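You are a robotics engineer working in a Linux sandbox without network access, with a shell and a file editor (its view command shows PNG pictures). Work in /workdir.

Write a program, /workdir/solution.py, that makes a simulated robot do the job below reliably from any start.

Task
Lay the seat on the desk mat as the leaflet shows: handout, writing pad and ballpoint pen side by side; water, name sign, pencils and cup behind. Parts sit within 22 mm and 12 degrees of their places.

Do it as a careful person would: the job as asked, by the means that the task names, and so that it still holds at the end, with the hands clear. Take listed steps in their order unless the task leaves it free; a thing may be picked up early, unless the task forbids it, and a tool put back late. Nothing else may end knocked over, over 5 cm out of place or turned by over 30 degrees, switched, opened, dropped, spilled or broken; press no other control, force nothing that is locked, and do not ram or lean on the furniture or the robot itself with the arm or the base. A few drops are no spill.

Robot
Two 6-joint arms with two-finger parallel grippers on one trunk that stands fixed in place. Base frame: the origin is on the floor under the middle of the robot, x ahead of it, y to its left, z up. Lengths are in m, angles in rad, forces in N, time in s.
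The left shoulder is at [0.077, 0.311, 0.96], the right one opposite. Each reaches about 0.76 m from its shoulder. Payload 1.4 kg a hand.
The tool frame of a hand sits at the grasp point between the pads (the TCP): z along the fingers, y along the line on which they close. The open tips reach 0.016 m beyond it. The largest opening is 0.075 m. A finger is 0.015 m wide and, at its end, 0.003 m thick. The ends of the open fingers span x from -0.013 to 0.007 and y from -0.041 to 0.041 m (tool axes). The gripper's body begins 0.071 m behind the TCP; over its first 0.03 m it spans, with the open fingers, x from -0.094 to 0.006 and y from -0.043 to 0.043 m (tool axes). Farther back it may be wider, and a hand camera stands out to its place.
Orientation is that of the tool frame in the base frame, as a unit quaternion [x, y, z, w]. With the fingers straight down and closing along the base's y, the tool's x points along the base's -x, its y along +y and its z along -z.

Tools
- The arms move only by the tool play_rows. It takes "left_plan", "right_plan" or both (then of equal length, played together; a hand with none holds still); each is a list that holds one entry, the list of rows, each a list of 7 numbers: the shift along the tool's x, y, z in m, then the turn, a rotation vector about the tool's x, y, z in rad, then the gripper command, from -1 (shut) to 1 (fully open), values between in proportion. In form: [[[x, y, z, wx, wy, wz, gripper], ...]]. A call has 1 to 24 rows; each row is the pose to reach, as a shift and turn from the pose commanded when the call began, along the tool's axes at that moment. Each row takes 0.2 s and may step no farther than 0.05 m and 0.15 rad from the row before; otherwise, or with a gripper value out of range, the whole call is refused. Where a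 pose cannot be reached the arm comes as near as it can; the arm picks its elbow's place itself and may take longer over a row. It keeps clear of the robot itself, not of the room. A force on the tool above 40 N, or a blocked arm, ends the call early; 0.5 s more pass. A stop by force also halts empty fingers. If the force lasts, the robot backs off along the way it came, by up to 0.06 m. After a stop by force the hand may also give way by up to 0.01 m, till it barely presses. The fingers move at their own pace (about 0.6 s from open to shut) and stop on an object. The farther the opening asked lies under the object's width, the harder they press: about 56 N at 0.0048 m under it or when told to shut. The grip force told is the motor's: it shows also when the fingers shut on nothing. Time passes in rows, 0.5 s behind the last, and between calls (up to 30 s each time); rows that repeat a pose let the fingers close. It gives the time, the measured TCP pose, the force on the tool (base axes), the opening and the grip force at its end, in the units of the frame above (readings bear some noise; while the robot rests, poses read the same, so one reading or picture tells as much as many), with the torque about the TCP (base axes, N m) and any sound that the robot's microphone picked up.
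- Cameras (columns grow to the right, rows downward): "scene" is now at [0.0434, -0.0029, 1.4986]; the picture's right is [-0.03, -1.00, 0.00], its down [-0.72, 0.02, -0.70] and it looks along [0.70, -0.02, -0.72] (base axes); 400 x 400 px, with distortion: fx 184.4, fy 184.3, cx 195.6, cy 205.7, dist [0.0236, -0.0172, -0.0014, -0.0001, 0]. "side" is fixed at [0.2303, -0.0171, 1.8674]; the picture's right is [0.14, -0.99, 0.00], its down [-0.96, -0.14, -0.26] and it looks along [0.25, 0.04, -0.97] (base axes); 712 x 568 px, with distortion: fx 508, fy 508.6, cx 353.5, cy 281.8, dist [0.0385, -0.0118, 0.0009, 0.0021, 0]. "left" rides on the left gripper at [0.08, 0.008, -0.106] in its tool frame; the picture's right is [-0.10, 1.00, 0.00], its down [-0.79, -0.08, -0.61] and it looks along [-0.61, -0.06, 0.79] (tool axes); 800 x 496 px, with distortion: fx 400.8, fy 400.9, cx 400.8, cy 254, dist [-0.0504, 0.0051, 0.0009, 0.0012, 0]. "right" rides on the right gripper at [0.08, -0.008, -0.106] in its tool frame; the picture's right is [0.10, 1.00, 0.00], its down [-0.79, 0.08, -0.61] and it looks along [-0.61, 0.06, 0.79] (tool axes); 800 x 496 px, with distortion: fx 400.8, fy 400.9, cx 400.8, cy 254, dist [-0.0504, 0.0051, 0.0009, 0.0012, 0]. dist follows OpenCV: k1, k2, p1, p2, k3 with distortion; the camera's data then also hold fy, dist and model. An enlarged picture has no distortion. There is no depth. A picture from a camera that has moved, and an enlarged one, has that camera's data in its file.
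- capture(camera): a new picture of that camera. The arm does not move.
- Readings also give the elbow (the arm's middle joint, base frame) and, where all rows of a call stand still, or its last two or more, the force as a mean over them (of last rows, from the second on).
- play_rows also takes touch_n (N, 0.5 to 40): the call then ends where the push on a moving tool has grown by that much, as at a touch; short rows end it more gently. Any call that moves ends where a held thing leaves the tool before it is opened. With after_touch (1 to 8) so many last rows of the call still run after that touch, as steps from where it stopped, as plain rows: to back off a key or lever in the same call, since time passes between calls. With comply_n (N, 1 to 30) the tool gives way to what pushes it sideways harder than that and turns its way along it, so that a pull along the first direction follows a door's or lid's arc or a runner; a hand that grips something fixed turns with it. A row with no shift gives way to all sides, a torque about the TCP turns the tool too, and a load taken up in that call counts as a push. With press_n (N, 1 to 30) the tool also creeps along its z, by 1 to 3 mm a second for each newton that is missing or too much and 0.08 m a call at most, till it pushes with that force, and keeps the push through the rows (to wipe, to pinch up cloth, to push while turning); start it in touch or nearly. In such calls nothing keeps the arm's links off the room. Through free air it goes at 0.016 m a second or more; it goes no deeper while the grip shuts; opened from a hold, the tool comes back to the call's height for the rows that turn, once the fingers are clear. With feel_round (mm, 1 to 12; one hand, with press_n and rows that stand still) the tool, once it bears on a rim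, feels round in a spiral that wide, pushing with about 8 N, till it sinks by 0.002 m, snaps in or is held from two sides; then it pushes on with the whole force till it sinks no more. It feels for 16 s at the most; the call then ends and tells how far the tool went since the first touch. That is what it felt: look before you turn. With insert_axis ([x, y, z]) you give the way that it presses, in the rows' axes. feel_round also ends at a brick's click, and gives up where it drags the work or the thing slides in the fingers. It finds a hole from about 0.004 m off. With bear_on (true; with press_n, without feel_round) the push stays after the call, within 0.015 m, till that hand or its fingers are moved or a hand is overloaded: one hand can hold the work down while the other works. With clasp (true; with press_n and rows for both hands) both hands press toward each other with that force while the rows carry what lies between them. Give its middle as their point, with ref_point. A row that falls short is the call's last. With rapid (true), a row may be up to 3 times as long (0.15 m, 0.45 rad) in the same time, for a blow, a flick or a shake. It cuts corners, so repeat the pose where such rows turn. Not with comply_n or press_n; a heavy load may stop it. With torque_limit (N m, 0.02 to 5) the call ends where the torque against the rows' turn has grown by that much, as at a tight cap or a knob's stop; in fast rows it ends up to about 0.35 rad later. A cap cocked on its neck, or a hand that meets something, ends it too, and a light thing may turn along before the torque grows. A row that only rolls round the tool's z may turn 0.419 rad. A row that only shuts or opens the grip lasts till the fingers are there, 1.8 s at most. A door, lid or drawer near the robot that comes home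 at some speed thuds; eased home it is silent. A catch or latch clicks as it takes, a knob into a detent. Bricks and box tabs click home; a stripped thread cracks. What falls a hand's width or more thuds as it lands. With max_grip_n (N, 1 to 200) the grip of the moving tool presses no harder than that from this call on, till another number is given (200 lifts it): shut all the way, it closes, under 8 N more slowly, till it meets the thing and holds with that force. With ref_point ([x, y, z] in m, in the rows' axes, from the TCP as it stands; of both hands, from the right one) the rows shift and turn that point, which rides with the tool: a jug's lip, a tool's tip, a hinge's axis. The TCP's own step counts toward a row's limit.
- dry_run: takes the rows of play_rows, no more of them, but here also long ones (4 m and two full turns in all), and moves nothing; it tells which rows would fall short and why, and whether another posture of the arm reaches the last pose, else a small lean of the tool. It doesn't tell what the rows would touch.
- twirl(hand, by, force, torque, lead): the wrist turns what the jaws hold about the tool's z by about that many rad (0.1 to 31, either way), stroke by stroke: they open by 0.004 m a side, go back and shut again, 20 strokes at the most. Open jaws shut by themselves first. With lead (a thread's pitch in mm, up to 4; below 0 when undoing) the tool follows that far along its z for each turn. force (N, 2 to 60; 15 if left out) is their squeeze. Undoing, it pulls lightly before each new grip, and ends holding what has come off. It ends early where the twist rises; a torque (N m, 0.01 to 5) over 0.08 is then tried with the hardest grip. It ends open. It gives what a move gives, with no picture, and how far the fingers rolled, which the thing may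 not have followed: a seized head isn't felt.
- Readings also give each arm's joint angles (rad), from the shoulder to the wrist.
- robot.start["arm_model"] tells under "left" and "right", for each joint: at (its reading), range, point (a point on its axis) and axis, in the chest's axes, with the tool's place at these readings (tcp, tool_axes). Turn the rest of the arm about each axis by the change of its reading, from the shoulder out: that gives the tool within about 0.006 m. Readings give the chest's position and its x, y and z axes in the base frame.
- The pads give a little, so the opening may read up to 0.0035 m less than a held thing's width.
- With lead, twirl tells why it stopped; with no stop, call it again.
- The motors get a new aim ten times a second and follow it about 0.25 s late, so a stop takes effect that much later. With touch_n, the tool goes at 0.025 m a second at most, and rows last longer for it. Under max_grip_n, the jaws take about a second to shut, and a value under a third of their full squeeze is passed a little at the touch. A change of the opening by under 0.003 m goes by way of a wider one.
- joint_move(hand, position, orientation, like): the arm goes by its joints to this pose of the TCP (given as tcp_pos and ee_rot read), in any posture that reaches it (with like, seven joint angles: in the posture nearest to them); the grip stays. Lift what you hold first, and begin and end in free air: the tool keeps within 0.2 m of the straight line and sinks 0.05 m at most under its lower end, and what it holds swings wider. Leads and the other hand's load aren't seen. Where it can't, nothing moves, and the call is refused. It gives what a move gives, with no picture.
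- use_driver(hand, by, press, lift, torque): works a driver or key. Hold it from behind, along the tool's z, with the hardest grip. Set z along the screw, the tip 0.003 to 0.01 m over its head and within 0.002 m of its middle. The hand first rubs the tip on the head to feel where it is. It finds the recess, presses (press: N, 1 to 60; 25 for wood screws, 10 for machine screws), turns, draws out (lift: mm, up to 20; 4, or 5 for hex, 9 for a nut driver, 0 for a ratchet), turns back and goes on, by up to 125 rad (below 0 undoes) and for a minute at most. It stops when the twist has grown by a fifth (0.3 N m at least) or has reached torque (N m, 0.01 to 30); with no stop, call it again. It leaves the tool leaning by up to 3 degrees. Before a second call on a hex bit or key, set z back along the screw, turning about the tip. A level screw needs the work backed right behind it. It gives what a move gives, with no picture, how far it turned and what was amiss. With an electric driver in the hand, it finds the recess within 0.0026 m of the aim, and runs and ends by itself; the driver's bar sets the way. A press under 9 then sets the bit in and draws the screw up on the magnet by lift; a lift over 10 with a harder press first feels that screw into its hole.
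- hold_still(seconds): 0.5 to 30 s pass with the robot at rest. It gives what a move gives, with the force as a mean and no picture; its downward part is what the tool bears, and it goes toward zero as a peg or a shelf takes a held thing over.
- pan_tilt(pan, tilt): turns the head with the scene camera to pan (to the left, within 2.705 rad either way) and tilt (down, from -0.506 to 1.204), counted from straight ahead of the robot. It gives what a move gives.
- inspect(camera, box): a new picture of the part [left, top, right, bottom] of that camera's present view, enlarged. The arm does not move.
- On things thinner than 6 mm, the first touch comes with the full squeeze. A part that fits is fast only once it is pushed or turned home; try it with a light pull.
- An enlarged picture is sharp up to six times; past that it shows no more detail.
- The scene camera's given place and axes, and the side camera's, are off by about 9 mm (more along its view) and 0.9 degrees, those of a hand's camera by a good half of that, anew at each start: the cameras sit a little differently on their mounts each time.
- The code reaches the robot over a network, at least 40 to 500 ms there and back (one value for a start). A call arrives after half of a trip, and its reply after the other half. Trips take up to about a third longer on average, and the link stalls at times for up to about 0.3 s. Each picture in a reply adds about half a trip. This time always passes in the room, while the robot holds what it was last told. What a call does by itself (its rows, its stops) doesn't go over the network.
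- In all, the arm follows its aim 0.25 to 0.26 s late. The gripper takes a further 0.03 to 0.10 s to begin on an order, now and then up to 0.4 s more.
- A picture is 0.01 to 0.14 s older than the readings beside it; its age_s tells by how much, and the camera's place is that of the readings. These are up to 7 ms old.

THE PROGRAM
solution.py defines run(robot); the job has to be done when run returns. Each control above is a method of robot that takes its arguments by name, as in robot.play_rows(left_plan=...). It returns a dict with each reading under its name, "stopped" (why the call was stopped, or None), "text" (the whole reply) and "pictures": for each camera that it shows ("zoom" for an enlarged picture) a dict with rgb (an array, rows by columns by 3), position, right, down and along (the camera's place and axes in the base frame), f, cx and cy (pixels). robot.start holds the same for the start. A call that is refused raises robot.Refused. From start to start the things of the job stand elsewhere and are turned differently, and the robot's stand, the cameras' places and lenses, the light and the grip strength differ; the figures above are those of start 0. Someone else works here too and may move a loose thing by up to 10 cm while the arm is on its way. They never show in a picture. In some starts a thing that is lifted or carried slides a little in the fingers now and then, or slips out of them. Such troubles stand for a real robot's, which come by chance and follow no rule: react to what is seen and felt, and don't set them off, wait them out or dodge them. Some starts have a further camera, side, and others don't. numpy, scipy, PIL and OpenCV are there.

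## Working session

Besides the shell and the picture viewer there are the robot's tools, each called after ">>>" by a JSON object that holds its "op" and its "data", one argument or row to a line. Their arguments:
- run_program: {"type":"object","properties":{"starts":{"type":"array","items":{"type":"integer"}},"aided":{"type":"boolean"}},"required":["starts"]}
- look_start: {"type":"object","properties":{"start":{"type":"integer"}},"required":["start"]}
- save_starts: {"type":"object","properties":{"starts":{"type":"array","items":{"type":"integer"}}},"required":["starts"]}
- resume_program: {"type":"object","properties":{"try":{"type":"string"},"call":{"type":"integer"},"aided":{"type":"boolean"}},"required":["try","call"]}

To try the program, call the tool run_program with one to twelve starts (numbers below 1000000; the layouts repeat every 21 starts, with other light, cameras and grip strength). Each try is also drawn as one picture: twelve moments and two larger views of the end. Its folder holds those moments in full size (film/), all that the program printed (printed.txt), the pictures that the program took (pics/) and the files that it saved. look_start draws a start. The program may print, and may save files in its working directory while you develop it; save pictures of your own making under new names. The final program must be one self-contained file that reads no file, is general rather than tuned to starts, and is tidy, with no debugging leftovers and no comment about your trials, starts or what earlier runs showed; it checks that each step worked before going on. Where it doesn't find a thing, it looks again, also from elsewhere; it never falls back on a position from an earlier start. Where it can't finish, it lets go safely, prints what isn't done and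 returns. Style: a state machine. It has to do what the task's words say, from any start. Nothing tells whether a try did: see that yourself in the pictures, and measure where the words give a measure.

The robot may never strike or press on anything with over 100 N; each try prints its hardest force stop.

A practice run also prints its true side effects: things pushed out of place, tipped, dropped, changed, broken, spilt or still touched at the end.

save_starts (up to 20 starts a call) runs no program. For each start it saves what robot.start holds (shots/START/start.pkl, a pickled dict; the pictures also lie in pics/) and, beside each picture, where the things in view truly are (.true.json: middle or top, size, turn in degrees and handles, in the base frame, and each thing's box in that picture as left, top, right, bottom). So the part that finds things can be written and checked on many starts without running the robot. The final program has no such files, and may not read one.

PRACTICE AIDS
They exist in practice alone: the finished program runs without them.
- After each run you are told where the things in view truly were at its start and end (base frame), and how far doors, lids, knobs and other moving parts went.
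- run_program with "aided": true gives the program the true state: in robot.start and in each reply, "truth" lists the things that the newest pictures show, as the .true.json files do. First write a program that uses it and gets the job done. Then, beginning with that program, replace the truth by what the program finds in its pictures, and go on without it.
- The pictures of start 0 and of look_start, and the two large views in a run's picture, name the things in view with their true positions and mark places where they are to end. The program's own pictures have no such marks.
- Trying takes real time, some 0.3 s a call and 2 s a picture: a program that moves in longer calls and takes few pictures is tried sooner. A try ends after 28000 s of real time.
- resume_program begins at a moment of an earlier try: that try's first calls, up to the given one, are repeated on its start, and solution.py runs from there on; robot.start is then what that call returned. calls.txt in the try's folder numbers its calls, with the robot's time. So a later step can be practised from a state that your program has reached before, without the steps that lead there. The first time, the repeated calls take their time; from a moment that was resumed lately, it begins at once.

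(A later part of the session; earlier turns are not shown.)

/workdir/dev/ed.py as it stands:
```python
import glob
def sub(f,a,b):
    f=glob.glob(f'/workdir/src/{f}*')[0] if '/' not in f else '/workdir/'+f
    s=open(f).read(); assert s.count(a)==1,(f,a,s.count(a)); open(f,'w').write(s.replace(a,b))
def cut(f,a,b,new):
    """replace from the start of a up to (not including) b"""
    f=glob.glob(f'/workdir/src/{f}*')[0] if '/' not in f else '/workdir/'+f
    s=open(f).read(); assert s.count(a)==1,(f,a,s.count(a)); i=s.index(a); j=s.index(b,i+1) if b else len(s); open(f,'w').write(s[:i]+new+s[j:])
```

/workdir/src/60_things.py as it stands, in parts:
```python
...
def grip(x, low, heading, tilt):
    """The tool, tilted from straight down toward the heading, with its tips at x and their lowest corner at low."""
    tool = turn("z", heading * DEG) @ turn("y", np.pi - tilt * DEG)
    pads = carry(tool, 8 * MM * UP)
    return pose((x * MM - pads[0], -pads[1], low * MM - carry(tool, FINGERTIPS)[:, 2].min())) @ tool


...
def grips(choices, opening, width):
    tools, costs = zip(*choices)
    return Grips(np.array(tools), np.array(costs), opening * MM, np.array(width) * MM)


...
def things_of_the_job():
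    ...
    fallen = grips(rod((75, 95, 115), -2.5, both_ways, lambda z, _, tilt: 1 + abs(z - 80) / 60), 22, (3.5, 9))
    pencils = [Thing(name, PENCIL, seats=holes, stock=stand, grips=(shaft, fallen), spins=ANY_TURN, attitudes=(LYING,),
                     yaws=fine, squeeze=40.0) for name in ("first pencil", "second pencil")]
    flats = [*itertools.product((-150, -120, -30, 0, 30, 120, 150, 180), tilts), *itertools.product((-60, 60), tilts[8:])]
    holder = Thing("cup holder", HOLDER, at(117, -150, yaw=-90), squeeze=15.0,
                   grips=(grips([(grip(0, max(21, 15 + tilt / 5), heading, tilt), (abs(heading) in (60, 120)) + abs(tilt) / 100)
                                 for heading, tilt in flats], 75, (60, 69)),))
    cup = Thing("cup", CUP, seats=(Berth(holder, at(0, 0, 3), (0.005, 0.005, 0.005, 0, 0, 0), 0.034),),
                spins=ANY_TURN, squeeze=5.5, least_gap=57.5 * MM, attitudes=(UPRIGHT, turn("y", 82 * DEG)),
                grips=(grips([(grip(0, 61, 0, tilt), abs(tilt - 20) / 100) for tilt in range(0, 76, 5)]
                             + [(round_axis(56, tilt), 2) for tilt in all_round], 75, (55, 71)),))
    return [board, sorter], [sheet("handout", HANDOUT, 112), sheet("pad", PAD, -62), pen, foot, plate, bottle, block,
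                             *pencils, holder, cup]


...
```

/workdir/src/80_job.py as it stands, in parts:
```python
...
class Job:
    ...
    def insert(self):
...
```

```bash
cd /workdir && cat src/70_planner.py
```

```text
# ---------------------------------------------------------------- planning

TABLE = box((-215, 700), (-1200, 440), (-60, 0))
# The arms keep out of the room behind the mat, where the leaflet leans, off the rest of the table, and beyond its end.
KEEP_OUT = [Solid(np.array([(x, y, z) for y in (-130, 340) for x, z in ((208, 0), (290, 300), (600, 0), (600, 300))]) * MM),
            box((330, 700), (-1200, -130), (0, 130)), box((60, 700), (-1200, -660), (0, 30)),
            box((20, 600), (490, 900), (-300, 230))]
ROBOT_BODY = [box((-200, 145), (-400, 400), (700, 895)), box((-60, 78), (-58, 58), (895, 1600))]
FINGER_COUNT = 2 * len(FINGER_BALLS)
LAY_ANGLE, SHED_ANGLE = 25 * DEG, 42 * DEG
MOVE_COST, BLOCKER_COST = 4.0, 7.0
FLOOR_TOP, IN_THE_WAY = 10.5 * MM, 2 * MM
SQUARELY, WELL, ROUGHLY = (12 * MM, 6 * DEG), (19 * MM, 9.5 * DEG), (42 * MM, 29 * DEG)


class Kind(Enum):
    HERE = auto()
    PLACE = auto()
    ASIDE = auto()
    AIR = auto()


@dataclass(eq=False)
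class Stop:
    """A pose at which a thing may be taken or let go."""
    kind: Kind
    pose: np.ndarray
    cost: float = 0.0
    berth: Berth = None
    giver: Arm = None       # the arm that brings the thing, where the other one takes it over

    @property
    def lift(self):
        return 0.02 + (self.berth.depth if self.berth else 0.01)


@dataclass(eq=False)
class Move:
    """One arm takes a thing from start to end; hold is the tool's pose in the thing's frame."""
    thing: Thing
    arm: Arm
    grips: Grips
    hold: np.ndarray
    start: Stop
    end: Stop
    blockers: list
    keep_clear: tuple = ()

    @property
    def release(self):
        return min(self.grips.width[1] + 7 * MM, WIDEST)

    @property
    def load(self):
        """The thing as balls of no size, in the tool frame."""
        return np.insert(carry(inv(self.hold), self.thing.shape.cloud), 3, 0, axis=1)

    def is_gripped(self):
        return self.grips.width[0] < self.arm.gap < self.grips.width[1] and self.arm.is_holding

    def over_mouth(self, height):
        """The tool's pose when the thing's lower end is this high over the mouth of the berth that it is to go into."""
        return self.end.pose @ pose((self.end.berth.depth + height) * UP) @ self.hold

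    def room_needed(self):
        return (self.thing.solids(self.end.pose) + self.thing.solids(self.thing.final_pose)
                + hand_room(self.start.pose @ self.hold, self.end.pose @ self.hold))


@dataclass(eq=False)
class Push:
    """One arm shifts a thing with its fingertips; start and end are poses of the tool."""
    thing: Thing
    arm: Arm
    opening: float
    start: np.ndarray
    end: np.ndarray
    blockers: list

    def room_needed(self):
        return self.thing.solids() + self.thing.solids(self.thing.final_pose) + hand_room(self.start, self.end)


@contextmanager
def supposing(thing, T):
    """Plan as if the thing were at this pose."""
    actual, thing.pose = thing.pose, T
    yield
    thing.pose = actual


def hand_room(*tools):
    return [solid.at(hovering(tool, distance)) for tool in tools for distance in (0, 0.05) for solid in hand_solids(WIDEST)]


def leaning(T, pivot, angle):
    """The pose turned about its own x, through a pivot in its own frame."""
    return T @ pose(pivot) @ turn("x", angle) @ pose(-np.asarray(pivot))


def hovering(tools, distance=0.05):
    return pose(distance * unit(0.6 * UP - tools[..., :3, 2])) @ tools


def tipped_up(sheet_pose, angle):
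    """A flat sheet's pose once its right edge is lifted."""
    return leaning(sheet_pose, (0, HANDOUT.corners[:, 1].max(), 0), -angle)


def shedding(sheet_pose, tools):
    """The poses in which the open hand lowers a tipped-up sheet's edge on one finger and draws that finger out."""
    flat = tipped_up(sheet_pose, -LAY_ANGLE)
    steep = turn("x", LAY_ANGLE - SHED_ANGLE) @ inv(flat) @ tools
    tip = carry(steep, FINGER_BALLS[:2, :3] * [1, -1, 1] - [0, WIDEST / 2, 0])
    shift = np.stack([np.zeros(tip.shape[:-2]), HANDOUT.corners[:, 1].min() - tip[..., 1].max(-1),
                      6 * MM - tip[..., 2].min(-1)], -1)
    return [flat @ pose(shift + [0, under, 0]) @ steep for under in (10 * MM, -14 * MM)]


def reach_cost(q):
    room = joint_room(q)
    return np.where(room > 0.03, 20 * np.maximum(0.33 - room, 0) ** 2 + 0.1 * norm(q[..., 4:] - REST[4:]), np.inf)


def closeness_cost(gap, wanted=0.014):
    return np.where(gap > 0.5 * MM, 2.5 * np.maximum(1 - gap / wanted, 0) ** 2, np.inf)


def gaps_to(things, arm, tools, opening):
    """For each pose of the tool, how near the arm comes to each of the things."""
    centres, radii = arm.balls(arm.solve_roughly(tools), hand_balls(opening))
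    return np.array([clearance(centres, radii, thing.solids()) for thing in things]).reshape(-1, len(tools)).T


def blocking_cost(gaps):
    return np.where(gaps < IN_THE_WAY, BLOCKER_COST, closeness_cost(gaps)).sum(1)


class Planner:
    """Chooses grips, stops and routes that the arms can reach without touching anything."""

    def __init__(self, world, arms, stand):
        self.world, self.arms, self.stand = world, arms, stand
        self.room = [TABLE, *MAT.solids, *KEEP_OUT, *(solid.at(stand) for solid in ROBOT_BODY)]
        self.random = np.random.default_rng(0)

    def obstacles(self, arm, *without):
        return self.room + self.world.solids(*without) + [s for a in self.arms if a is not arm for s in a.solids()]

    def pose_costs(self, arm, tools, opening, solids):
        """What it costs to have the tool at each pose; fingers may come as near to the floor as they like."""
        q = arm.solve_roughly(tools)
        cost = reach_cost(q)
        live = np.isfinite(cost)
        centres, radii = arm.balls(q[live], hand_balls(opening))
        is_finger = np.zeros(len(radii))
        is_finger[-FINGER_COUNT - len(PALM_BALLS):-len(PALM_BALLS)] = 1
        floors = [solid for solid in solids if solid.high[2] < FLOOR_TOP]
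        if live.any():
            gap = np.minimum(clearance(centres, radii, [solid for solid in solids if solid not in floors]),
                             clearance(centres, radii - 0.02 * is_finger, floors))
            cost[live] += closeness_cost(np.where(clearance(centres, radii, floors) > -0.8 * MM, gap, 0))
        return cost

    # ---- where a thing may go

    def berth_stops(self, kind, thing, berths):
        """The plate may lean in its slot, which lets the hand reach farther."""
        leans = (0, -3, 3, -6, 6) if thing.shape is PLATE else (0,)
        return [Stop(kind, leaning(berth.pose, berth.depth * UP, lean * DEG), (lean / 3) ** 2, berth)
                for berth in self.world.vacant(berths, thing) for lean in leans]

    def places(self, thing, loose):
        if thing.seats:
            return self.berth_stops(Kind.PLACE, thing, thing.seats)
        if thing.shape is FOOT:
            return self.foot_places(thing, loose)
        yaws = [0] if thing.is_round else [0, -7, 7, -14, 14] if thing.is_sheet else [0, -4, 4]
        offsets = grid([0, -5, -9, -13], [0, -5, 5], yaws)
        poses = [pose(thing.place[:3, 3]) @ at(x, y, 0, yaw) @ pose(rotation=thing.place[:3, :3]) for x, y, yaw in offsets]
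        return [Stop(Kind.PLACE, tipped_up(T, LAY_ANGLE) if thing.is_sheet else T, norm(offset / [7, 7, 3]) ** 2)
                for T, offset in zip(poses, offsets)]

    def foot_places(self, foot, loose):
        """Where the plate can be put in. That may ask for a foot set short and turned, to be pushed square afterwards.

        A foot that is let down on its near edge can be set farther than a level one.
        """
        plate = next(part for part in self.world.parts if part.seats and part.seats[0].host is foot)
        offsets = [(x, yaw) for x in (0, -4, -8, -12, -16, -24, -32) for yaw in range(-16, 17, 2) if abs(yaw) <= 3 - x / 2]
        offsets += itertools.product((-6, -16), (-24, -19, -14, 14, 19, 24))
        stops = [Stop(Kind.PLACE, at(x, 0, 0) @ foot.place @ turn("z", yaw * DEG),
                      (x / 9) ** 2 + (yaw / 5) ** 2 if x > -20 and abs(yaw) < 11 else 15 + abs(yaw) / 8 + abs(x + 18) / 8)
                 for x, yaw in offsets]
        margin = 7 if foot.set_down else 4
        if plate.berth in plate.stock:
            seat = leaning(plate.seats[0].local, plate.seats[0].depth * UP, -4 * DEG)
            way = [Stop(Kind.HERE, plate.pose, berth=plate.berth), *self.meeting_points(plate),
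                   *(Stop(Kind.PLACE, at(margin, 0, 0) @ stop.pose @ seat, berth=plate.seats[0]) for stop in stops)]
            search = WaySearch(self, plate, way, list(itertools.product(self.arms, plate.grips)), loose)
            with supposing(foot, foot.place):
                for index in range(len(way)):
                    search.check(index)
            arrival = np.min([layer[0] for layer in search.layers()], 0)[-len(stops):]
            stops = [replace(stop, cost=stop.cost + min(cost, 60)) for stop, cost in zip(stops, arrival)]
        return [replace(stop, pose=leaning(stop.pose, (0, FOOT.corners[:, 1].max(), 0), -lean * DEG), cost=stop.cost + lean / 12)
                for stop in stops for lean in (0, 7, 13, 18)]

    def meeting_points(self, thing):
        """Where the plate, which cannot be set down on its way, may pass from one hand to the other."""
        points = grid([0.36, 0.43], [-0.04, 0.04], [0], [70, 90, 110]) if thing.shape is PLATE else []
        poses = [pose(carry(self.stand, point[:3]) * [1, 1, 0] + 0.15 * UP) @ turn("z", point[3] * DEG) for point in points]
        return [Stop(Kind.AIR, T, 2.0 * (T[0, 3] < TABLE.low[0] + 0.08), giver=arm) for T in poses for arm in self.arms]

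    def free_spots(self, thing, earlier, keep_clear):
        """Level spots on which the thing is out of the way, if it can be also of the parts to be laid before it."""
        if thing.is_sheet or thing.shape is PLATE:
            return []
        board = self.world.supports[0]
        points = [grid(np.arange(-0.135, 0.14, 0.027), np.arange(-0.18, 0.19, 0.03), [0]), self.world.bare_spots]
        if board.pose is not None:
            points.append(carry(board.pose, grid(np.arange(-0.12, 0.13, 0.02), [-0.03, -0.015, 0, 0.02], [0])))
        poses = []
        for attitude in thing.attitudes[:1 if thing.pose[2, 2] > 0.5 else None]:
            yaws = np.zeros(1) if attitude is UPRIGHT and thing.is_round else ANY_TURN[:len(thing.yaws)]
            poses.append((pose(np.vstack(points))[:, None] @ turn("z", yaws) @ thing.standing(attitude)).reshape(-1, 4, 4))
        poses = np.vstack(poses)
        poses = poses[self.random.permutation(len(poses))[:4000]]
        cloud = carry(poses, thing.shape.cloud)
        heights = self.world.heights(cloud + 7 * MM * unit(cloud - cloud.mean(1, keepdims=True)))
        gap = clearance(cloud, 0, [solid for solid in self.world.solids(thing) if solid.high[2] > FLOOR_TOP], 0.06)
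        cost = closeness_cost(gap - 0.014, 0.046) + 0.3 * self.random.random(len(poses))
        cost += 12 * cloud[..., 2].max(1) * (heights[:, 0] > 0) + (heights[:, 0] > 6 * MM) + 20 * (thing.shape is PENCIL)
        cost += 2 * (norm(poses[:, :3, 3] - thing.middle) + norm(poses[:, :3, 3] - thing.final_pose[:3, 3]))
        for part in earlier:
            cost += 5 * np.clip(1.3 - clearance(cloud, 0, part.solids(part.final_pose), 0.04) / 0.03, 0, 1)
        usable = (np.ptp(heights, axis=1) < MM) & (clearance(cloud, 0, keep_clear) > 0.02) & np.isfinite(cost)
        usable &= (norm((poses[:, :2, 3] - thing.final_pose[:2, 3])) > 0.045) & (cloud[..., 0].min(1) > TABLE.low[0] + 0.045)
        order = np.argsort(np.where(usable, cost, np.inf))[:usable.sum()]
        order = np.r_[order[:150], order[150::len(order) // 400 + 1]]
        return [Stop(Kind.ASIDE, raised(poses[k], heights[k, 0]), cost[k]) for k in order]

    # ---- what to do next

    def plan(self, thing, loose, earlier=(), keep_clear=(), hands=None, in_hand=False):
        """The first move on the best way to the thing's place, or None. With keep_clear, that move sets it aside."""
        stops = [Stop(Kind.HERE, thing.pose, berth=thing.berth)]
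        stops += [] if keep_clear and thing.seats else self.places(thing, loose)
        hands = hands or list(itertools.product(self.arms, thing.grips))
        if not keep_clear:
            cost, move = WaySearch(self, thing, stops, hands, loose, in_hand).best()
            if move and cost - BLOCKER_COST * len(move.blockers) - min(stop.cost for stop in stops[1:]) < 2.4 * MOVE_COST:
                return move
        stops += self.meeting_points(thing) + self.free_spots(thing, earlier, keep_clear)
        if thing.seats and thing.berth not in thing.stock:
            stops += self.berth_stops(Kind.ASIDE, thing, thing.stock)
        move = WaySearch(self, thing, stops, hands, loose, in_hand, bool(keep_clear)).best()[1]
        return move and replace(move, keep_clear=keep_clear)

    def ease(self, thing, loose):
        """The cost of the best grip on the thing where it is, once the loose things are out of the way."""
        search = WaySearch(self, thing, [Stop(Kind.HERE, thing.pose)], list(itertools.product(self.arms, thing.grips)), loose)
        search.check(0)
        return np.min(search.table[0] - BLOCKER_COST * search.checked[0][1].sum(1))

    def shut_in(self, move, loose):
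        """The loose things that a hand can take now, but hardly once the move is made."""
        thing = move.thing
        if isinstance(move, Push) or move.end.kind is Kind.ASIDE or thing.is_sheet:
            return []
        others = [other for other in loose if other is not thing]
        near = [other for other in others if norm(other.middle - thing.final_pose[:3, 3]) < 0.25]
        before = [self.ease(other, others) for other in near]
        with supposing(thing, thing.final_pose):
            after = [self.ease(other, others) for other in near]
        return [other for other, now, then in zip(near, before, after) if then > max(now + 1.5, 2.5)]

    def under_sheets(self, to_do, loose):
        """The loose things that stand where the sheets are still to go."""
        places = [solid for part in to_do if part.is_sheet for solid in part.solids(part.place)]
        return [other for other in loose if clearance(carry(other.pose, other.shape.edge), 4 * MM, places) < 0]

    def next_step(self, to_do):
        """The next Move or Push toward laying the first of the parts. It may be one that gets another out of the way."""
        thing, keep_clear, parts = to_do[0], [], self.world.parts
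        loose = [part for part in to_do if part.pose is not None and not part.berth and not part.is_sheet]
        while True:
            step, room = None, thing.solids() + thing.solids(thing.final_pose)
            loose = [part for part in loose if part is not thing]
            blockers = self.under_sheets(to_do, loose) if thing.is_sheet else self.world.riders(thing)
            if thing.shape is FOOT and blockers and thing.is_within(*ROUGHLY):
                step = self.squaring_push(thing, loose)
< truncated lines 293-360 >
...([-0.3, 0, 0.5, 1], chord)).max()
            for lean, tilt in itertools.product((0, 8, 16), range(20, 61, 4)):
                start = (pose(corner + floor * UP) @ frame @ at(0, 10 * side, 0)
                         @ leaning(np.eye(4), size.min() * UP, side * lean * DEG) @ grip(2, 1.5 + size.min() / MM / 6, 0, tilt))
                choices.append((start, pose(chord) @ start, 4 * abs(abs(skew) - 35 * DEG) + lean / 16))
        return self.best_push(thing, loose, 0.0, choices)

    def sliding_push(self, sheet, loose):
        """Shut fingers on its edge slide a sheet that lies flat, and so cannot be taken, toward its place."""
        count, step, half = 1500, 5 * MM, sheet.shape.corners.max(0) * [1, 1, 0]
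        sides = turn("z", self.random.integers(4, size=count) * np.pi / 2)
        inward, along = sides[:, :3, 0], sides[:, :3, 1]
        contacts = half * (along * self.random.uniform(-0.8, 0.8, (count, 1)) - inward)
        ways = (sheet.pose @ sides @ turn("z", self.random.uniform(-0.6, 0.6, count)))[:, :3, 0]
        T, holds, poses, misses = np.tile(sheet.pose, (count, 1, 1)), True, [], []
        for _ in range(24):
            levers, normals = (np.einsum("nij,nj->ni", T[:, :3, :3], vectors) for vectors in (contacts, inward))
            spins = np.cross(levers, ways) / (0.29 * half @ half + norm(levers)[:, None] ** 2)
            drifts = ways - np.cross(spins, levers)
            holds &= np.sum(unit(drifts) * normals, 1) > np.cos(0.4)
            T = pose(step * drifts) @ T @ turn("z", step * spins[:, 2])
            poses.append(T)
            misses.append(np.where(holds, norm(carry(T, sheet.shape.corners) - carry(sheet.place, sheet.shape.corners)).mean(1), np.inf))
        others = [solid for solid in self.world.solids(sheet) + KEEP_OUT if clearance(carry(sheet.pose, sheet.shape.edge), 0, [solid]) > 0]
        choices = []
        for k in np.argsort(np.min(misses, 0))[np.r_[:30, 30:400:10]]:
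            steps, contact = np.argmin(np.array(misses)[:, k]), carry(sheet.pose, contacts[k]) * [1, 1, 0]
            path = contact + np.outer(np.linspace(-12 * MM, (steps + 0.5) * step, 8), ways[k])
            floors = self.world.heights(path, sheet)
            low = max(floors.max(), self.world.heights(sheet.middle[None], sheet)[0]) / MM + 3 * (floors.max() > floors[0])
            if clearance(carry(poses[steps][k], sheet.shape.edge), 0, others) > 0:
                for heading, tilt in itertools.product(range(-90, 91, 30), (0, 20, 40)):
                    tool = grip(0, low, heading, tilt)
                    choices.append((pose(path[0]) @ tool, pose(path[-1]) @ tool,
                                    misses[steps][k] / 0.008 + np.ptp(floors) / 0.002 + tilt / 40))
        return self.best_push(sheet, loose, 0.0, choices)

    # ---- how an arm gets there

    def route(self, arm, goal, in_hand, solids, laden):
        """Joint angles to pass through, the last being the goal. A laden hand keeps low, level and over the table."""
        def gaps(q):
            return clearance(*arm.balls(q, in_hand), solids)

        def free(q):
            from_ends = norm((q[:, None] - ends) * JOINT_LEVERS)
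            return gaps(q) >= np.minimum(margin, (end_gaps - 2 * MM + 0.08 * from_ends).min(1))

        ends = np.array([arm.q, goal])
        end_gaps, end_tools = gaps(ends), arm.tool_at(ends)
        above = arm.solve_roughly(raised(end_tools, np.c_[[0.03, 0.07, 0.12, 0.18]])).reshape(-1, 6)
        for margin, count in ((0.022, 60), (0.016, 80), (0.012, 120), (0.008, 160)):
            shares = np.clip(self.random.uniform(-0.3, 1.3, (count, 1)), 0, 1)
            noise = self.random.normal([0, -0.4, 0.1, 0, 0, 0], 0.3, (count, 6)) * self.random.uniform(0.2, 1.6, (count, 1))
            places = between(*end_tools, shares[:, 0])[:, :3, 3] + noise[:, [0, 3, 1]] * [0.25, 0.15, -0.1]
            turns = between(*end_tools, shares[:, 0] ** self.random.random(count))[:, :3, :3]
            ladders = arm.solve_roughly(raised(pose(places, turns), np.c_[0:0.3:0.06]))
            lowest = ladders[np.argmax(gaps(ladders) > 0.028, 0), np.arange(count)]
            nodes = np.vstack([above, REST, arm.q + shares * (goal - arm.q) + noise, lowest])
            nodes = np.clip(nodes, JOINT_LOW + 0.05, JOINT_HIGH - 0.05)
            nodes = np.vstack([ends, nodes[free(nodes) & (arm.tool_at(nodes)[:, 0, 3] > (TABLE.low[0] + 0.06 if laden else -1))]])
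            tools = arm.tool_at(nodes)
            care = 0.5 + laden * (3 * tools[:, 2, 3] + 3 * norm(tools[:, 2, :3] - tools[1, 2, :3]) ** 2)
            lengths = norm((nodes[:, None] - nodes) * JOINT_LEVERS) + 0.03
            costs, checked = lengths * (care[:, None] + care), np.zeros(lengths.shape, bool)
            for _ in range(400):
                before, way = dijkstra(costs, indices=0, return_predecessors=True)[1], [1]
                if before[1] < 0:
                    break
                while way[0]:
                    way.insert(0, before[way[0]])
                for a, b in zip(way, way[1:]):
                    if not checked[a, b] and not free(np.linspace(nodes[a], nodes[b], int(lengths[a, b] / 0.008))).all():
                        costs[a, b] = costs[b, a] = np.inf
                        costs[[a, b]] += 0.03
                        break
                    checked[a, b] = True
                else:
                    return nodes[way[1:]]
        raise Setback(f"no clear way for the {arm.name} arm")

    def viewpoints(self, arm, target, distances, lowest, off_centre):
        """Joint angles in free air from which the hand's camera looks at the target, and the camera's places."""
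        count = 4000
        tools = (pose(target) @ turn("z", self.random.uniform(-2.2, 2.2, count))
                 @ turn("y", np.pi - self.random.uniform(0.1, 1.15, count))
                 @ pose(-np.outer(self.random.uniform(*distances, count), UP)) @ turn("z", self.random.uniform(-0.8, 0.8, count))
                 @ turn("y", np.arccos(arm.mount[2, 2]) - off_centre) @ pose(-arm.mount[:3, 3]))
        q = arm.solve_roughly(tools)
        q = q[(joint_room(q) > 0.12) & (q[:, 1] > -0.6)]
        centres, radii = arm.balls(q, hand_balls(WIDEST))
        q = q[(clearance(centres, radii, self.obstacles(arm), 0.05) > 0.04) & ((centres[..., 2] - radii).min(1) > lowest)]
        return q, carry(arm.tool_at(q), arm.mount[:3, 3])

    def watching_posts(self, arm, thing, berth):
        """Two postures, at right angles if that can be, from which the arm sees the thing go into the berth."""
        mouth = carry(berth.pose, berth.depth * UP)
        q, eyes = self.viewpoints(arm, mouth, (0.2, 0.45), 0.03, 19 * DEG)
        points = mouth + grid([-0.008, 0.008], [-0.008, 0, 0.008], [0.002, 0.04])
        solids = [solid.at(np.eye(4), 3 * MM) for solid in self.obstacles(arm, thing, berth.host)]
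        hidden = np.mean([np.any([solid.hides(eyes, point) for solid in solids], 0) for point in points], 0)
        sight = eyes - mouth
        bearing = np.arctan2(sight[:, 1], -sight[:, 0])
        cost = 5 * hidden + norm(sight) + 2 * np.abs(unit(sight)[:, 2] - 0.6)
        if not len(q):
            return []
        pairs = cost + cost[:, None] - 3 * np.sqrt(np.abs(np.sin(bearing - bearing[:, None])))
        return list(q[np.unique(np.unravel_index(pairs.argmin(), pairs.shape))])


class WaySearch:
    """The cheapest chain of up to three moves from the first stop to a place.

    Each stop is at first judged by reach alone; it is checked for collisions once a best chain passes through it.
    """

    def __init__(self, planner, thing, stops, hands, loose, in_hand=False, aside=False):
        self.planner, self.thing, self.stops, self.hands, self.in_hand, self.aside = planner, thing, stops, hands, in_hand, aside
        self.loose = [other for other in loose if other is not thing]
        self.spins = turn("z", np.array(thing.spins))[:, None]
        self.columns = [(arm, grips, k) for arm, grips in hands for k in range(len(grips.costs))]
        self.is_place = np.array([stop.kind is Kind.PLACE for stop in stops])
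        gives = np.array([[stop.giver is arm for arm, _, _ in self.columns] for stop in stops])
        in_air = np.array([[stop.kind is Kind.AIR] for stop in stops])
        self.cannot_take, self.cannot_bring = np.where([gives, in_air & ~gives], np.inf, 0)
        self.checked = {}
        poses = np.array([stop.pose for stop in stops])
        self.table = np.hstack([self.reach(arm, grips, poses) for arm, grips in hands])
        if in_hand:
            self.table[0], self.checked[0] = 0, (np.zeros(1, int), np.zeros((1, len(self.loose)), bool))

    def slant_cost(self, poses, holds):
        """All but sheets are best taken with the jaws level."""
        slant = np.abs(np.tensordot(poses[..., 2, :3], holds[..., :3, 1], (-1, -1))) * (not self.thing.is_sheet)
        return np.where(slant < 0.56, 8 * np.maximum(slant - 0.2, 0), np.inf)

    def reach(self, arm, grips, poses):
        holds = self.spins @ grips.tools
        cost = self.slant_cost(poses, holds)
        stop, spin, k = np.nonzero(np.isfinite(cost))
        cost[stop, spin, k] += reach_cost(arm.solve_roughly(poses[stop] @ holds[spin, k]))
        return cost.min(1)

    def stations(self, stop, grips, tools):
        """The poses and openings through which the hand goes at a stop."""
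        lifted = raised(tools, stop.lift), grips.width[1]
        if stop.kind is Kind.PLACE and self.thing.is_sheet:
            return [lifted] + [(T, WIDEST) for T in (tools, *shedding(stop.pose, tools))]
        opening = min(grips.width[1] + 7 * MM, WIDEST) if stop.kind is Kind.PLACE else grips.opening
        return [lifted] + [(hovering(tools, distance), opening) for distance in (0, 0.02, 0.05)]

    def judge(self, stop, arm, grips):
        """The cost of each spin and grip at the stop, and the loose things that would have to go first."""
        planner, holds = self.planner, self.spins @ grips.tools
        tools = stop.pose @ holds
        slants = self.slant_cost(stop.pose, holds)
        live = np.isfinite(slants + reach_cost(arm.solve_roughly(tools)))
        live &= clearance(carry(holds, PALM_BALLS[:, :3]), PALM_BALLS[:, 3], self.thing.shape.solids) > 0
        costs, blocked = np.full(live.shape, np.inf), np.zeros((*live.shape, len(self.loose)), bool)
        if not live.any():
            return costs, blocked
        fixed = planner.obstacles(arm, self.thing, *self.loose)
        cost, gaps = 0, np.full((live.sum(), len(self.loose)), 0.03)
        for station, opening in self.stations(stop, grips, tools[live]):
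            cost = np.maximum(cost, planner.pose_costs(arm, station, opening, fixed))
            gaps = np.minimum(gaps, gaps_to(self.loose, arm, station, opening))
            if stop.kind is Kind.AIR:
                centres, radii = arm.balls(arm.solve_roughly(station), hand_balls(opening))
                own_side = (arm.side * carry(inv(stop.pose), centres)[..., 0] - radii).min(1)
                cost = np.where(own_side > 2 * MM, cost, np.inf)
        if stop.kind is Kind.PLACE:
            flat = tipped_up(stop.pose, -LAY_ANGLE) if self.thing.is_sheet else stop.pose
            outline = carry(flat, np.vstack([self.thing.shape.edge, self.thing.shape.spot]))
            for other in planner.world.parts:
                if other in self.loose:
                    gap = gaps[:, self.loose.index(other)]
                    np.minimum(gap, clearance(outline, 4 * MM, other.solids()), out=gap)
                elif other is not self.thing and not stop.berth:
                    cost = cost + closeness_cost(clearance(outline, MM, other.solids()), 0.008)
        if stop.berth and stop.kind is not Kind.HERE:
            eyes = carry(raised(tools[live], stop.berth.depth), arm.mount[:3, 3])
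            for solid in planner.world.solids(self.thing, stop.berth.host):
                cost = cost + 2 * solid.at(np.eye(4), 6 * MM).hides(eyes, carry(stop.pose, (stop.berth.depth + 0.01) * UP))
        blocked[live], costs[live] = gaps < IN_THE_WAY, cost + slants[live] + blocking_cost(gaps)
        return costs, blocked

    def check(self, index):
        costs, blocked = (np.concatenate(parts, 1) for parts in zip(*(self.judge(self.stops[index], *hand) for hand in self.hands)))
        spins, columns = costs.argmin(0), np.arange(costs.shape[1])
        self.table[index], self.checked[index] = costs[spins, columns], (spins, blocked[spins, columns])

    def layers(self):
        """For one, two and three moves: the cost of getting to each stop, the last grip, and where it was taken."""
        grip_costs = np.concatenate([grips.costs for _, grips in self.hands]) + MOVE_COST
        stop_costs = np.array([stop.cost for stop in self.stops])
        so_far, layers = np.where(np.arange(len(self.stops)) == 0, 0, np.inf), []
        for moves in range(1 if self.in_hand else 2 if self.thing.shape is PLATE else 3):
            taking = so_far[:, None] + self.table + self.cannot_take
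            leaving = taking.min(0) + grip_costs + self.table + self.cannot_bring
            arrival = np.where(self.is_place & self.aside & (moves == 0), np.inf, leaving.min(1) + stop_costs)
            arrival[0] = np.inf
            layers.append((arrival, leaving.argmin(1), taking.argmin(0)))
            so_far = np.where(self.is_place, np.inf, arrival)
        return layers

    def best(self):
        """The cost of the best chain and its first move."""
        ends = {Kind.PLACE: 0, Kind.ASIDE: 100 if self.aside or self.in_hand else np.inf, Kind.AIR: 120 if self.in_hand else np.inf}
        unfinished = np.array([ends.get(stop.kind, np.inf) for stop in self.stops])
        while True:
            layers = self.layers()
            totals = np.array([layer[0] + unfinished for layer in layers])
            if not np.isfinite(totals.min()):
                return np.inf, None
            last, index = np.unravel_index(totals.argmin(), totals.shape)
            way = [index]
            for _, columns, starts in layers[last::-1]:
                column = columns[way[0]]
                way.insert(0, starts[column])
            unchecked = [index for index in way if index not in self.checked]
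            if not unchecked:
                return totals.min(), self.first_move(way[1], column)
            for index in unchecked:
                self.check(index)

    def first_move(self, index, column):
        arm, grips, k = self.columns[column]
        (taken, in_way), (left, on_spot) = ((self.spins[self.checked[i][0][column], 0], self.checked[i][1][column])
                                            for i in (0, index))
        end = replace(self.stops[index], pose=self.stops[index].pose @ left @ inv(taken))
        return Move(self.thing, arm, grips, taken @ grips.tools[k], self.stops[0], end,
                    list(itertools.compress(self.loose, in_way | on_spot)))
```

```bash
cd /workdir && python - <<'E'
import sys; sys.path.insert(0,'dev')
from ed import *
sub('60','squeeze=5.5, least_gap=57.5 * MM','squeeze=3.5, least_gap=58 * MM')
sub('60','''grips([(grip(0, 61, 0, tilt), abs(tilt - 20) / 100) for tilt in range(0, 76, 5)]''','''grips([(grip(tilt / 15, low, 0, tilt), abs(tilt - 20) / 100 + (low - 54) / 14)
                              for low in (54, 61) for tilt in range(0, 76, 5)]''')
E
sed -n 288,362p src/70_planner.py; cat dev/pall.sh dev/build.sh dev/slip.py dev/cfg.py; ls /tmp/fits
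```

```text
            step, room = None, thing.solids() + thing.solids(thing.final_pose)
            loose = [part for part in loose if part is not thing]
            blockers = self.under_sheets(to_do, loose) if thing.is_sheet else self.world.riders(thing)
            if thing.shape is FOOT and blockers and thing.is_within(*ROUGHLY):
                step = self.squaring_push(thing, loose)
                if not step and thing.is_within(*WELL):
                    return None
            elif not blockers:
                earlier = [part for part in parts[:parts.index(thing)] if part in to_do]
                step = self.plan(thing, loose, earlier, keep_clear) or self.way_round(thing, loose)
                if not step:
                    return None
            if step:
                blockers, room = step.blockers or self.shut_in(step, loose), step.room_needed()
            if not blockers or (step and step.thing is not thing):
                return step
            thing, keep_clear = blockers[0], keep_clear + room

    def way_round(self, thing, loose):
        """What may help a thing for which there is no move: pushing it, or setting the plate's foot anew."""
        if thing.is_sheet and not thing.berth:
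            return self.sliding_push(thing, loose)
        if np.isinf(self.ease(thing, loose)):
            return self.turning_push(thing, loose)
        if thing.shape is PLATE and thing.berth in thing.stock:
            return self.next_step([thing.seats[0].host, thing, *loose])
        return None

    def best_push(self, thing, loose, opening, choices):
        """The cheapest of the pushes (start, end, cost) that an arm can make, or None."""
        if not choices:
            return None
        starts, ends, costs = map(np.array, zip(*choices))
        stations = [raised(starts, 0.04), starts, (starts + ends) / 2, ends]
        table, blocked = [], []
        for arm in self.arms:
            before, after = self.obstacles(arm, *loose), self.obstacles(arm, thing, *self.world.riders(thing), *loose)
            cost = [self.pose_costs(arm, tools, opening, solids) for tools, solids in zip(stations, (before, before, after, after))]
            gaps = np.min([gaps_to(loose, arm, tools, opening) for tools in stations], 0)
            table.append(costs + np.max(cost, 0) + blocking_cost(gaps))
            blocked.append(gaps < IN_THE_WAY)
        side, k = np.unravel_index(np.argmin(table), np.shape(table))
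        if np.isinf(table[side][k]):
            return None
        return Push(thing, self.arms[side], opening, starts[k], ends[k], list(itertools.compress(loose, blocked[side][k])))

    def squaring_push(self, foot, loose):
        """Both open fingertips push the foot, with the plate in it, forward and square."""
        slack = 0.045 * abs(np.tan(yaw_of(foot.pose) - yaw_of(foot.place)))
        face = foot.pose[:3, 3] * [1, 1, 0] - [FOOT.corners[:, 1].max(), 0, 0]
        way, aside, _ = (foot.place - foot.pose)[:3, 3]
        way = np.clip(1.5 * slack, way, way + 7 * MM)
        if way + slack < 5 * MM:
            return None
        aside = np.clip(aside, -0.35 * abs(way), 0.35 * abs(way))
        choices = []
        for low, tilt, short in itertools.product((3, 5.5, 8), range(38, 57, 2), (0, 3, 6)):
            tool = pose(face) @ grip(-10, MAT_TOP + low, 0, tilt)
            choices.append((pose((-slack - 5 * MM, 0, 0)) @ tool, pose((way - short * MM, aside, 0)) @ tool, low / 4 + short / 3))
        return self.best_push(foot, loose, WIDEST, choices)

    def turning_push(self, thing, loose):
        """Shut fingers sweep round the near end of a long thing that lies too far and too crosswise for any grip."""
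        if thing.shape not in (FOOT, BLOCK, PEN, PENCIL) or thing.berth:
            return None
        size = np.ptp(thing.shape.corners, axis=0)
        corners = carry(thing.pose, thing.shape.corners)
        choices = []
        for half_turn, skew in itertools.product(HALF_TURNS, np.r_[-60:-15:5, 20:65:5] * DEG):
            side, frame = np.sign(skew), turn("z", yaw_of(thing.pose, size.argmax()) + half_turn + skew)
            corner = corners[np.argmax(side * corners @ frame[:3, 1])] * [1, 1, 0]
            chord = carry(frame @ turn("z", -skew / 2), (0, -side * (0.012 + 0.6 * size.max() * abs(skew)), 0))
            floor = self.world.heights(corner + np.outer([-0.3, 0, 0.5, 1], chord)).max()
            for lean, tilt in itertools.product((0, 8, 16), range(20, 61, 4)):
                start = (pose(corner + floor * UP) @ frame @ at(0, 10 * side, 0)
cd /workdir; export OMP_NUM_THREADS=1; python dev/p1.py 0 1 2 3 4 5 6 7 8 9 > /tmp/pa.txt 2>&1 & python dev/p1.py 10 11 12 13 14 15 16 17 18 19 > /tmp/pb.txt 2>&1; wait; cat /tmp/pa.txt /tmp/pb.txt
#!/bin/sh
# usage: dev/build.sh [final]
cd /workdir
python - "$@" <<'P'
import glob,sys
parts=[open(f).read().strip('\n') for f in sorted(glob.glob('src/*.py'))]
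if 'final' not in sys.argv: parts+=[open(f).read() for f in ['dev/debug.py']+sys.argv[1:]]
open('solution.py','w').write('\n\n\n'.join(parts)+'\n'); compile(open('solution.py').read(),'solution.py','exec')
P

# ---- development only: let things slip on purpose
_rng = np.random.default_rng()
_SLIP = {}
_play = Arm.play
def _p(self, path, openings=None, **options):
    J = _R[1]; who = [f.name for f in _tb.extract_stack(limit=6)]
    mine = [m for m in J.held if m.arm is self]
    if not _SLIP:
        r = np.random.default_rng(int(abs(sum(_R[0].start['left_joint angles']) * 1e5 + _R[0].start['pictures']['scene']['cx'] * 100)))
        for p in J.world.parts: _SLIP[p.name] = r.uniform(0.35, 1) if r.random() < _P.get(p.name.split()[-1], 0) else -1
    if len(J.held) == 1 and mine and 'follow' in who and ('carry' in who or 'pick' in who):
        n = mine[0].thing.name; u = _SLIP[n]
        if u > 0 and (u < 0.3 or 'carry' in who):
            k = int(len(path) * (u / 0.3 if u < 0.3 else (u - 0.3) / 0.7)); _SLIP[n] = -1
            path = np.array(path)[:k + 4]; keep = self.opening
            path = np.vstack([path] + [path[-1]] * (k + 4 - len(path)))
            _play(self, path, np.where(np.arange(len(path)) < max(k - 1, 0), keep, self.gap + (0.02 if mine[0].thing.is_sheet else 0.012)))
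            T = self.tool_at(path[k]) @ inv(mine[0].hold)
            _play(self, [self.aim] * 3)
            raise Setback(f'INJECTED {n} at {(carry(T, mine[0].thing.shape.middle) * 1e3).round()} t{np.degrees(np.arccos(min(1, T[2, 2]))):.0f}')
    _play(self, path, openings, **options)
Arm.play = _p
_P=dict(handout=1,pad=0,pen=0,foot=0,plate=0,bottle=.7,block=0,pencil=.3,holder=0,cup=1)
008_start15
008_start4
012_start10
012_start9
015_start63
015_start64
015_start65
015_start66
015_start68
015_start69
015_start71
015_start73
016_start100
016_start102
016_start96
016_start98
017_start105
017_start106
017_start108
017_start110
017_start113
017_start114
017_start115
017_start120
018_start124
018_start132
019_start141
020_start150
021_start157
021_start158
021_start159
021_start160
```

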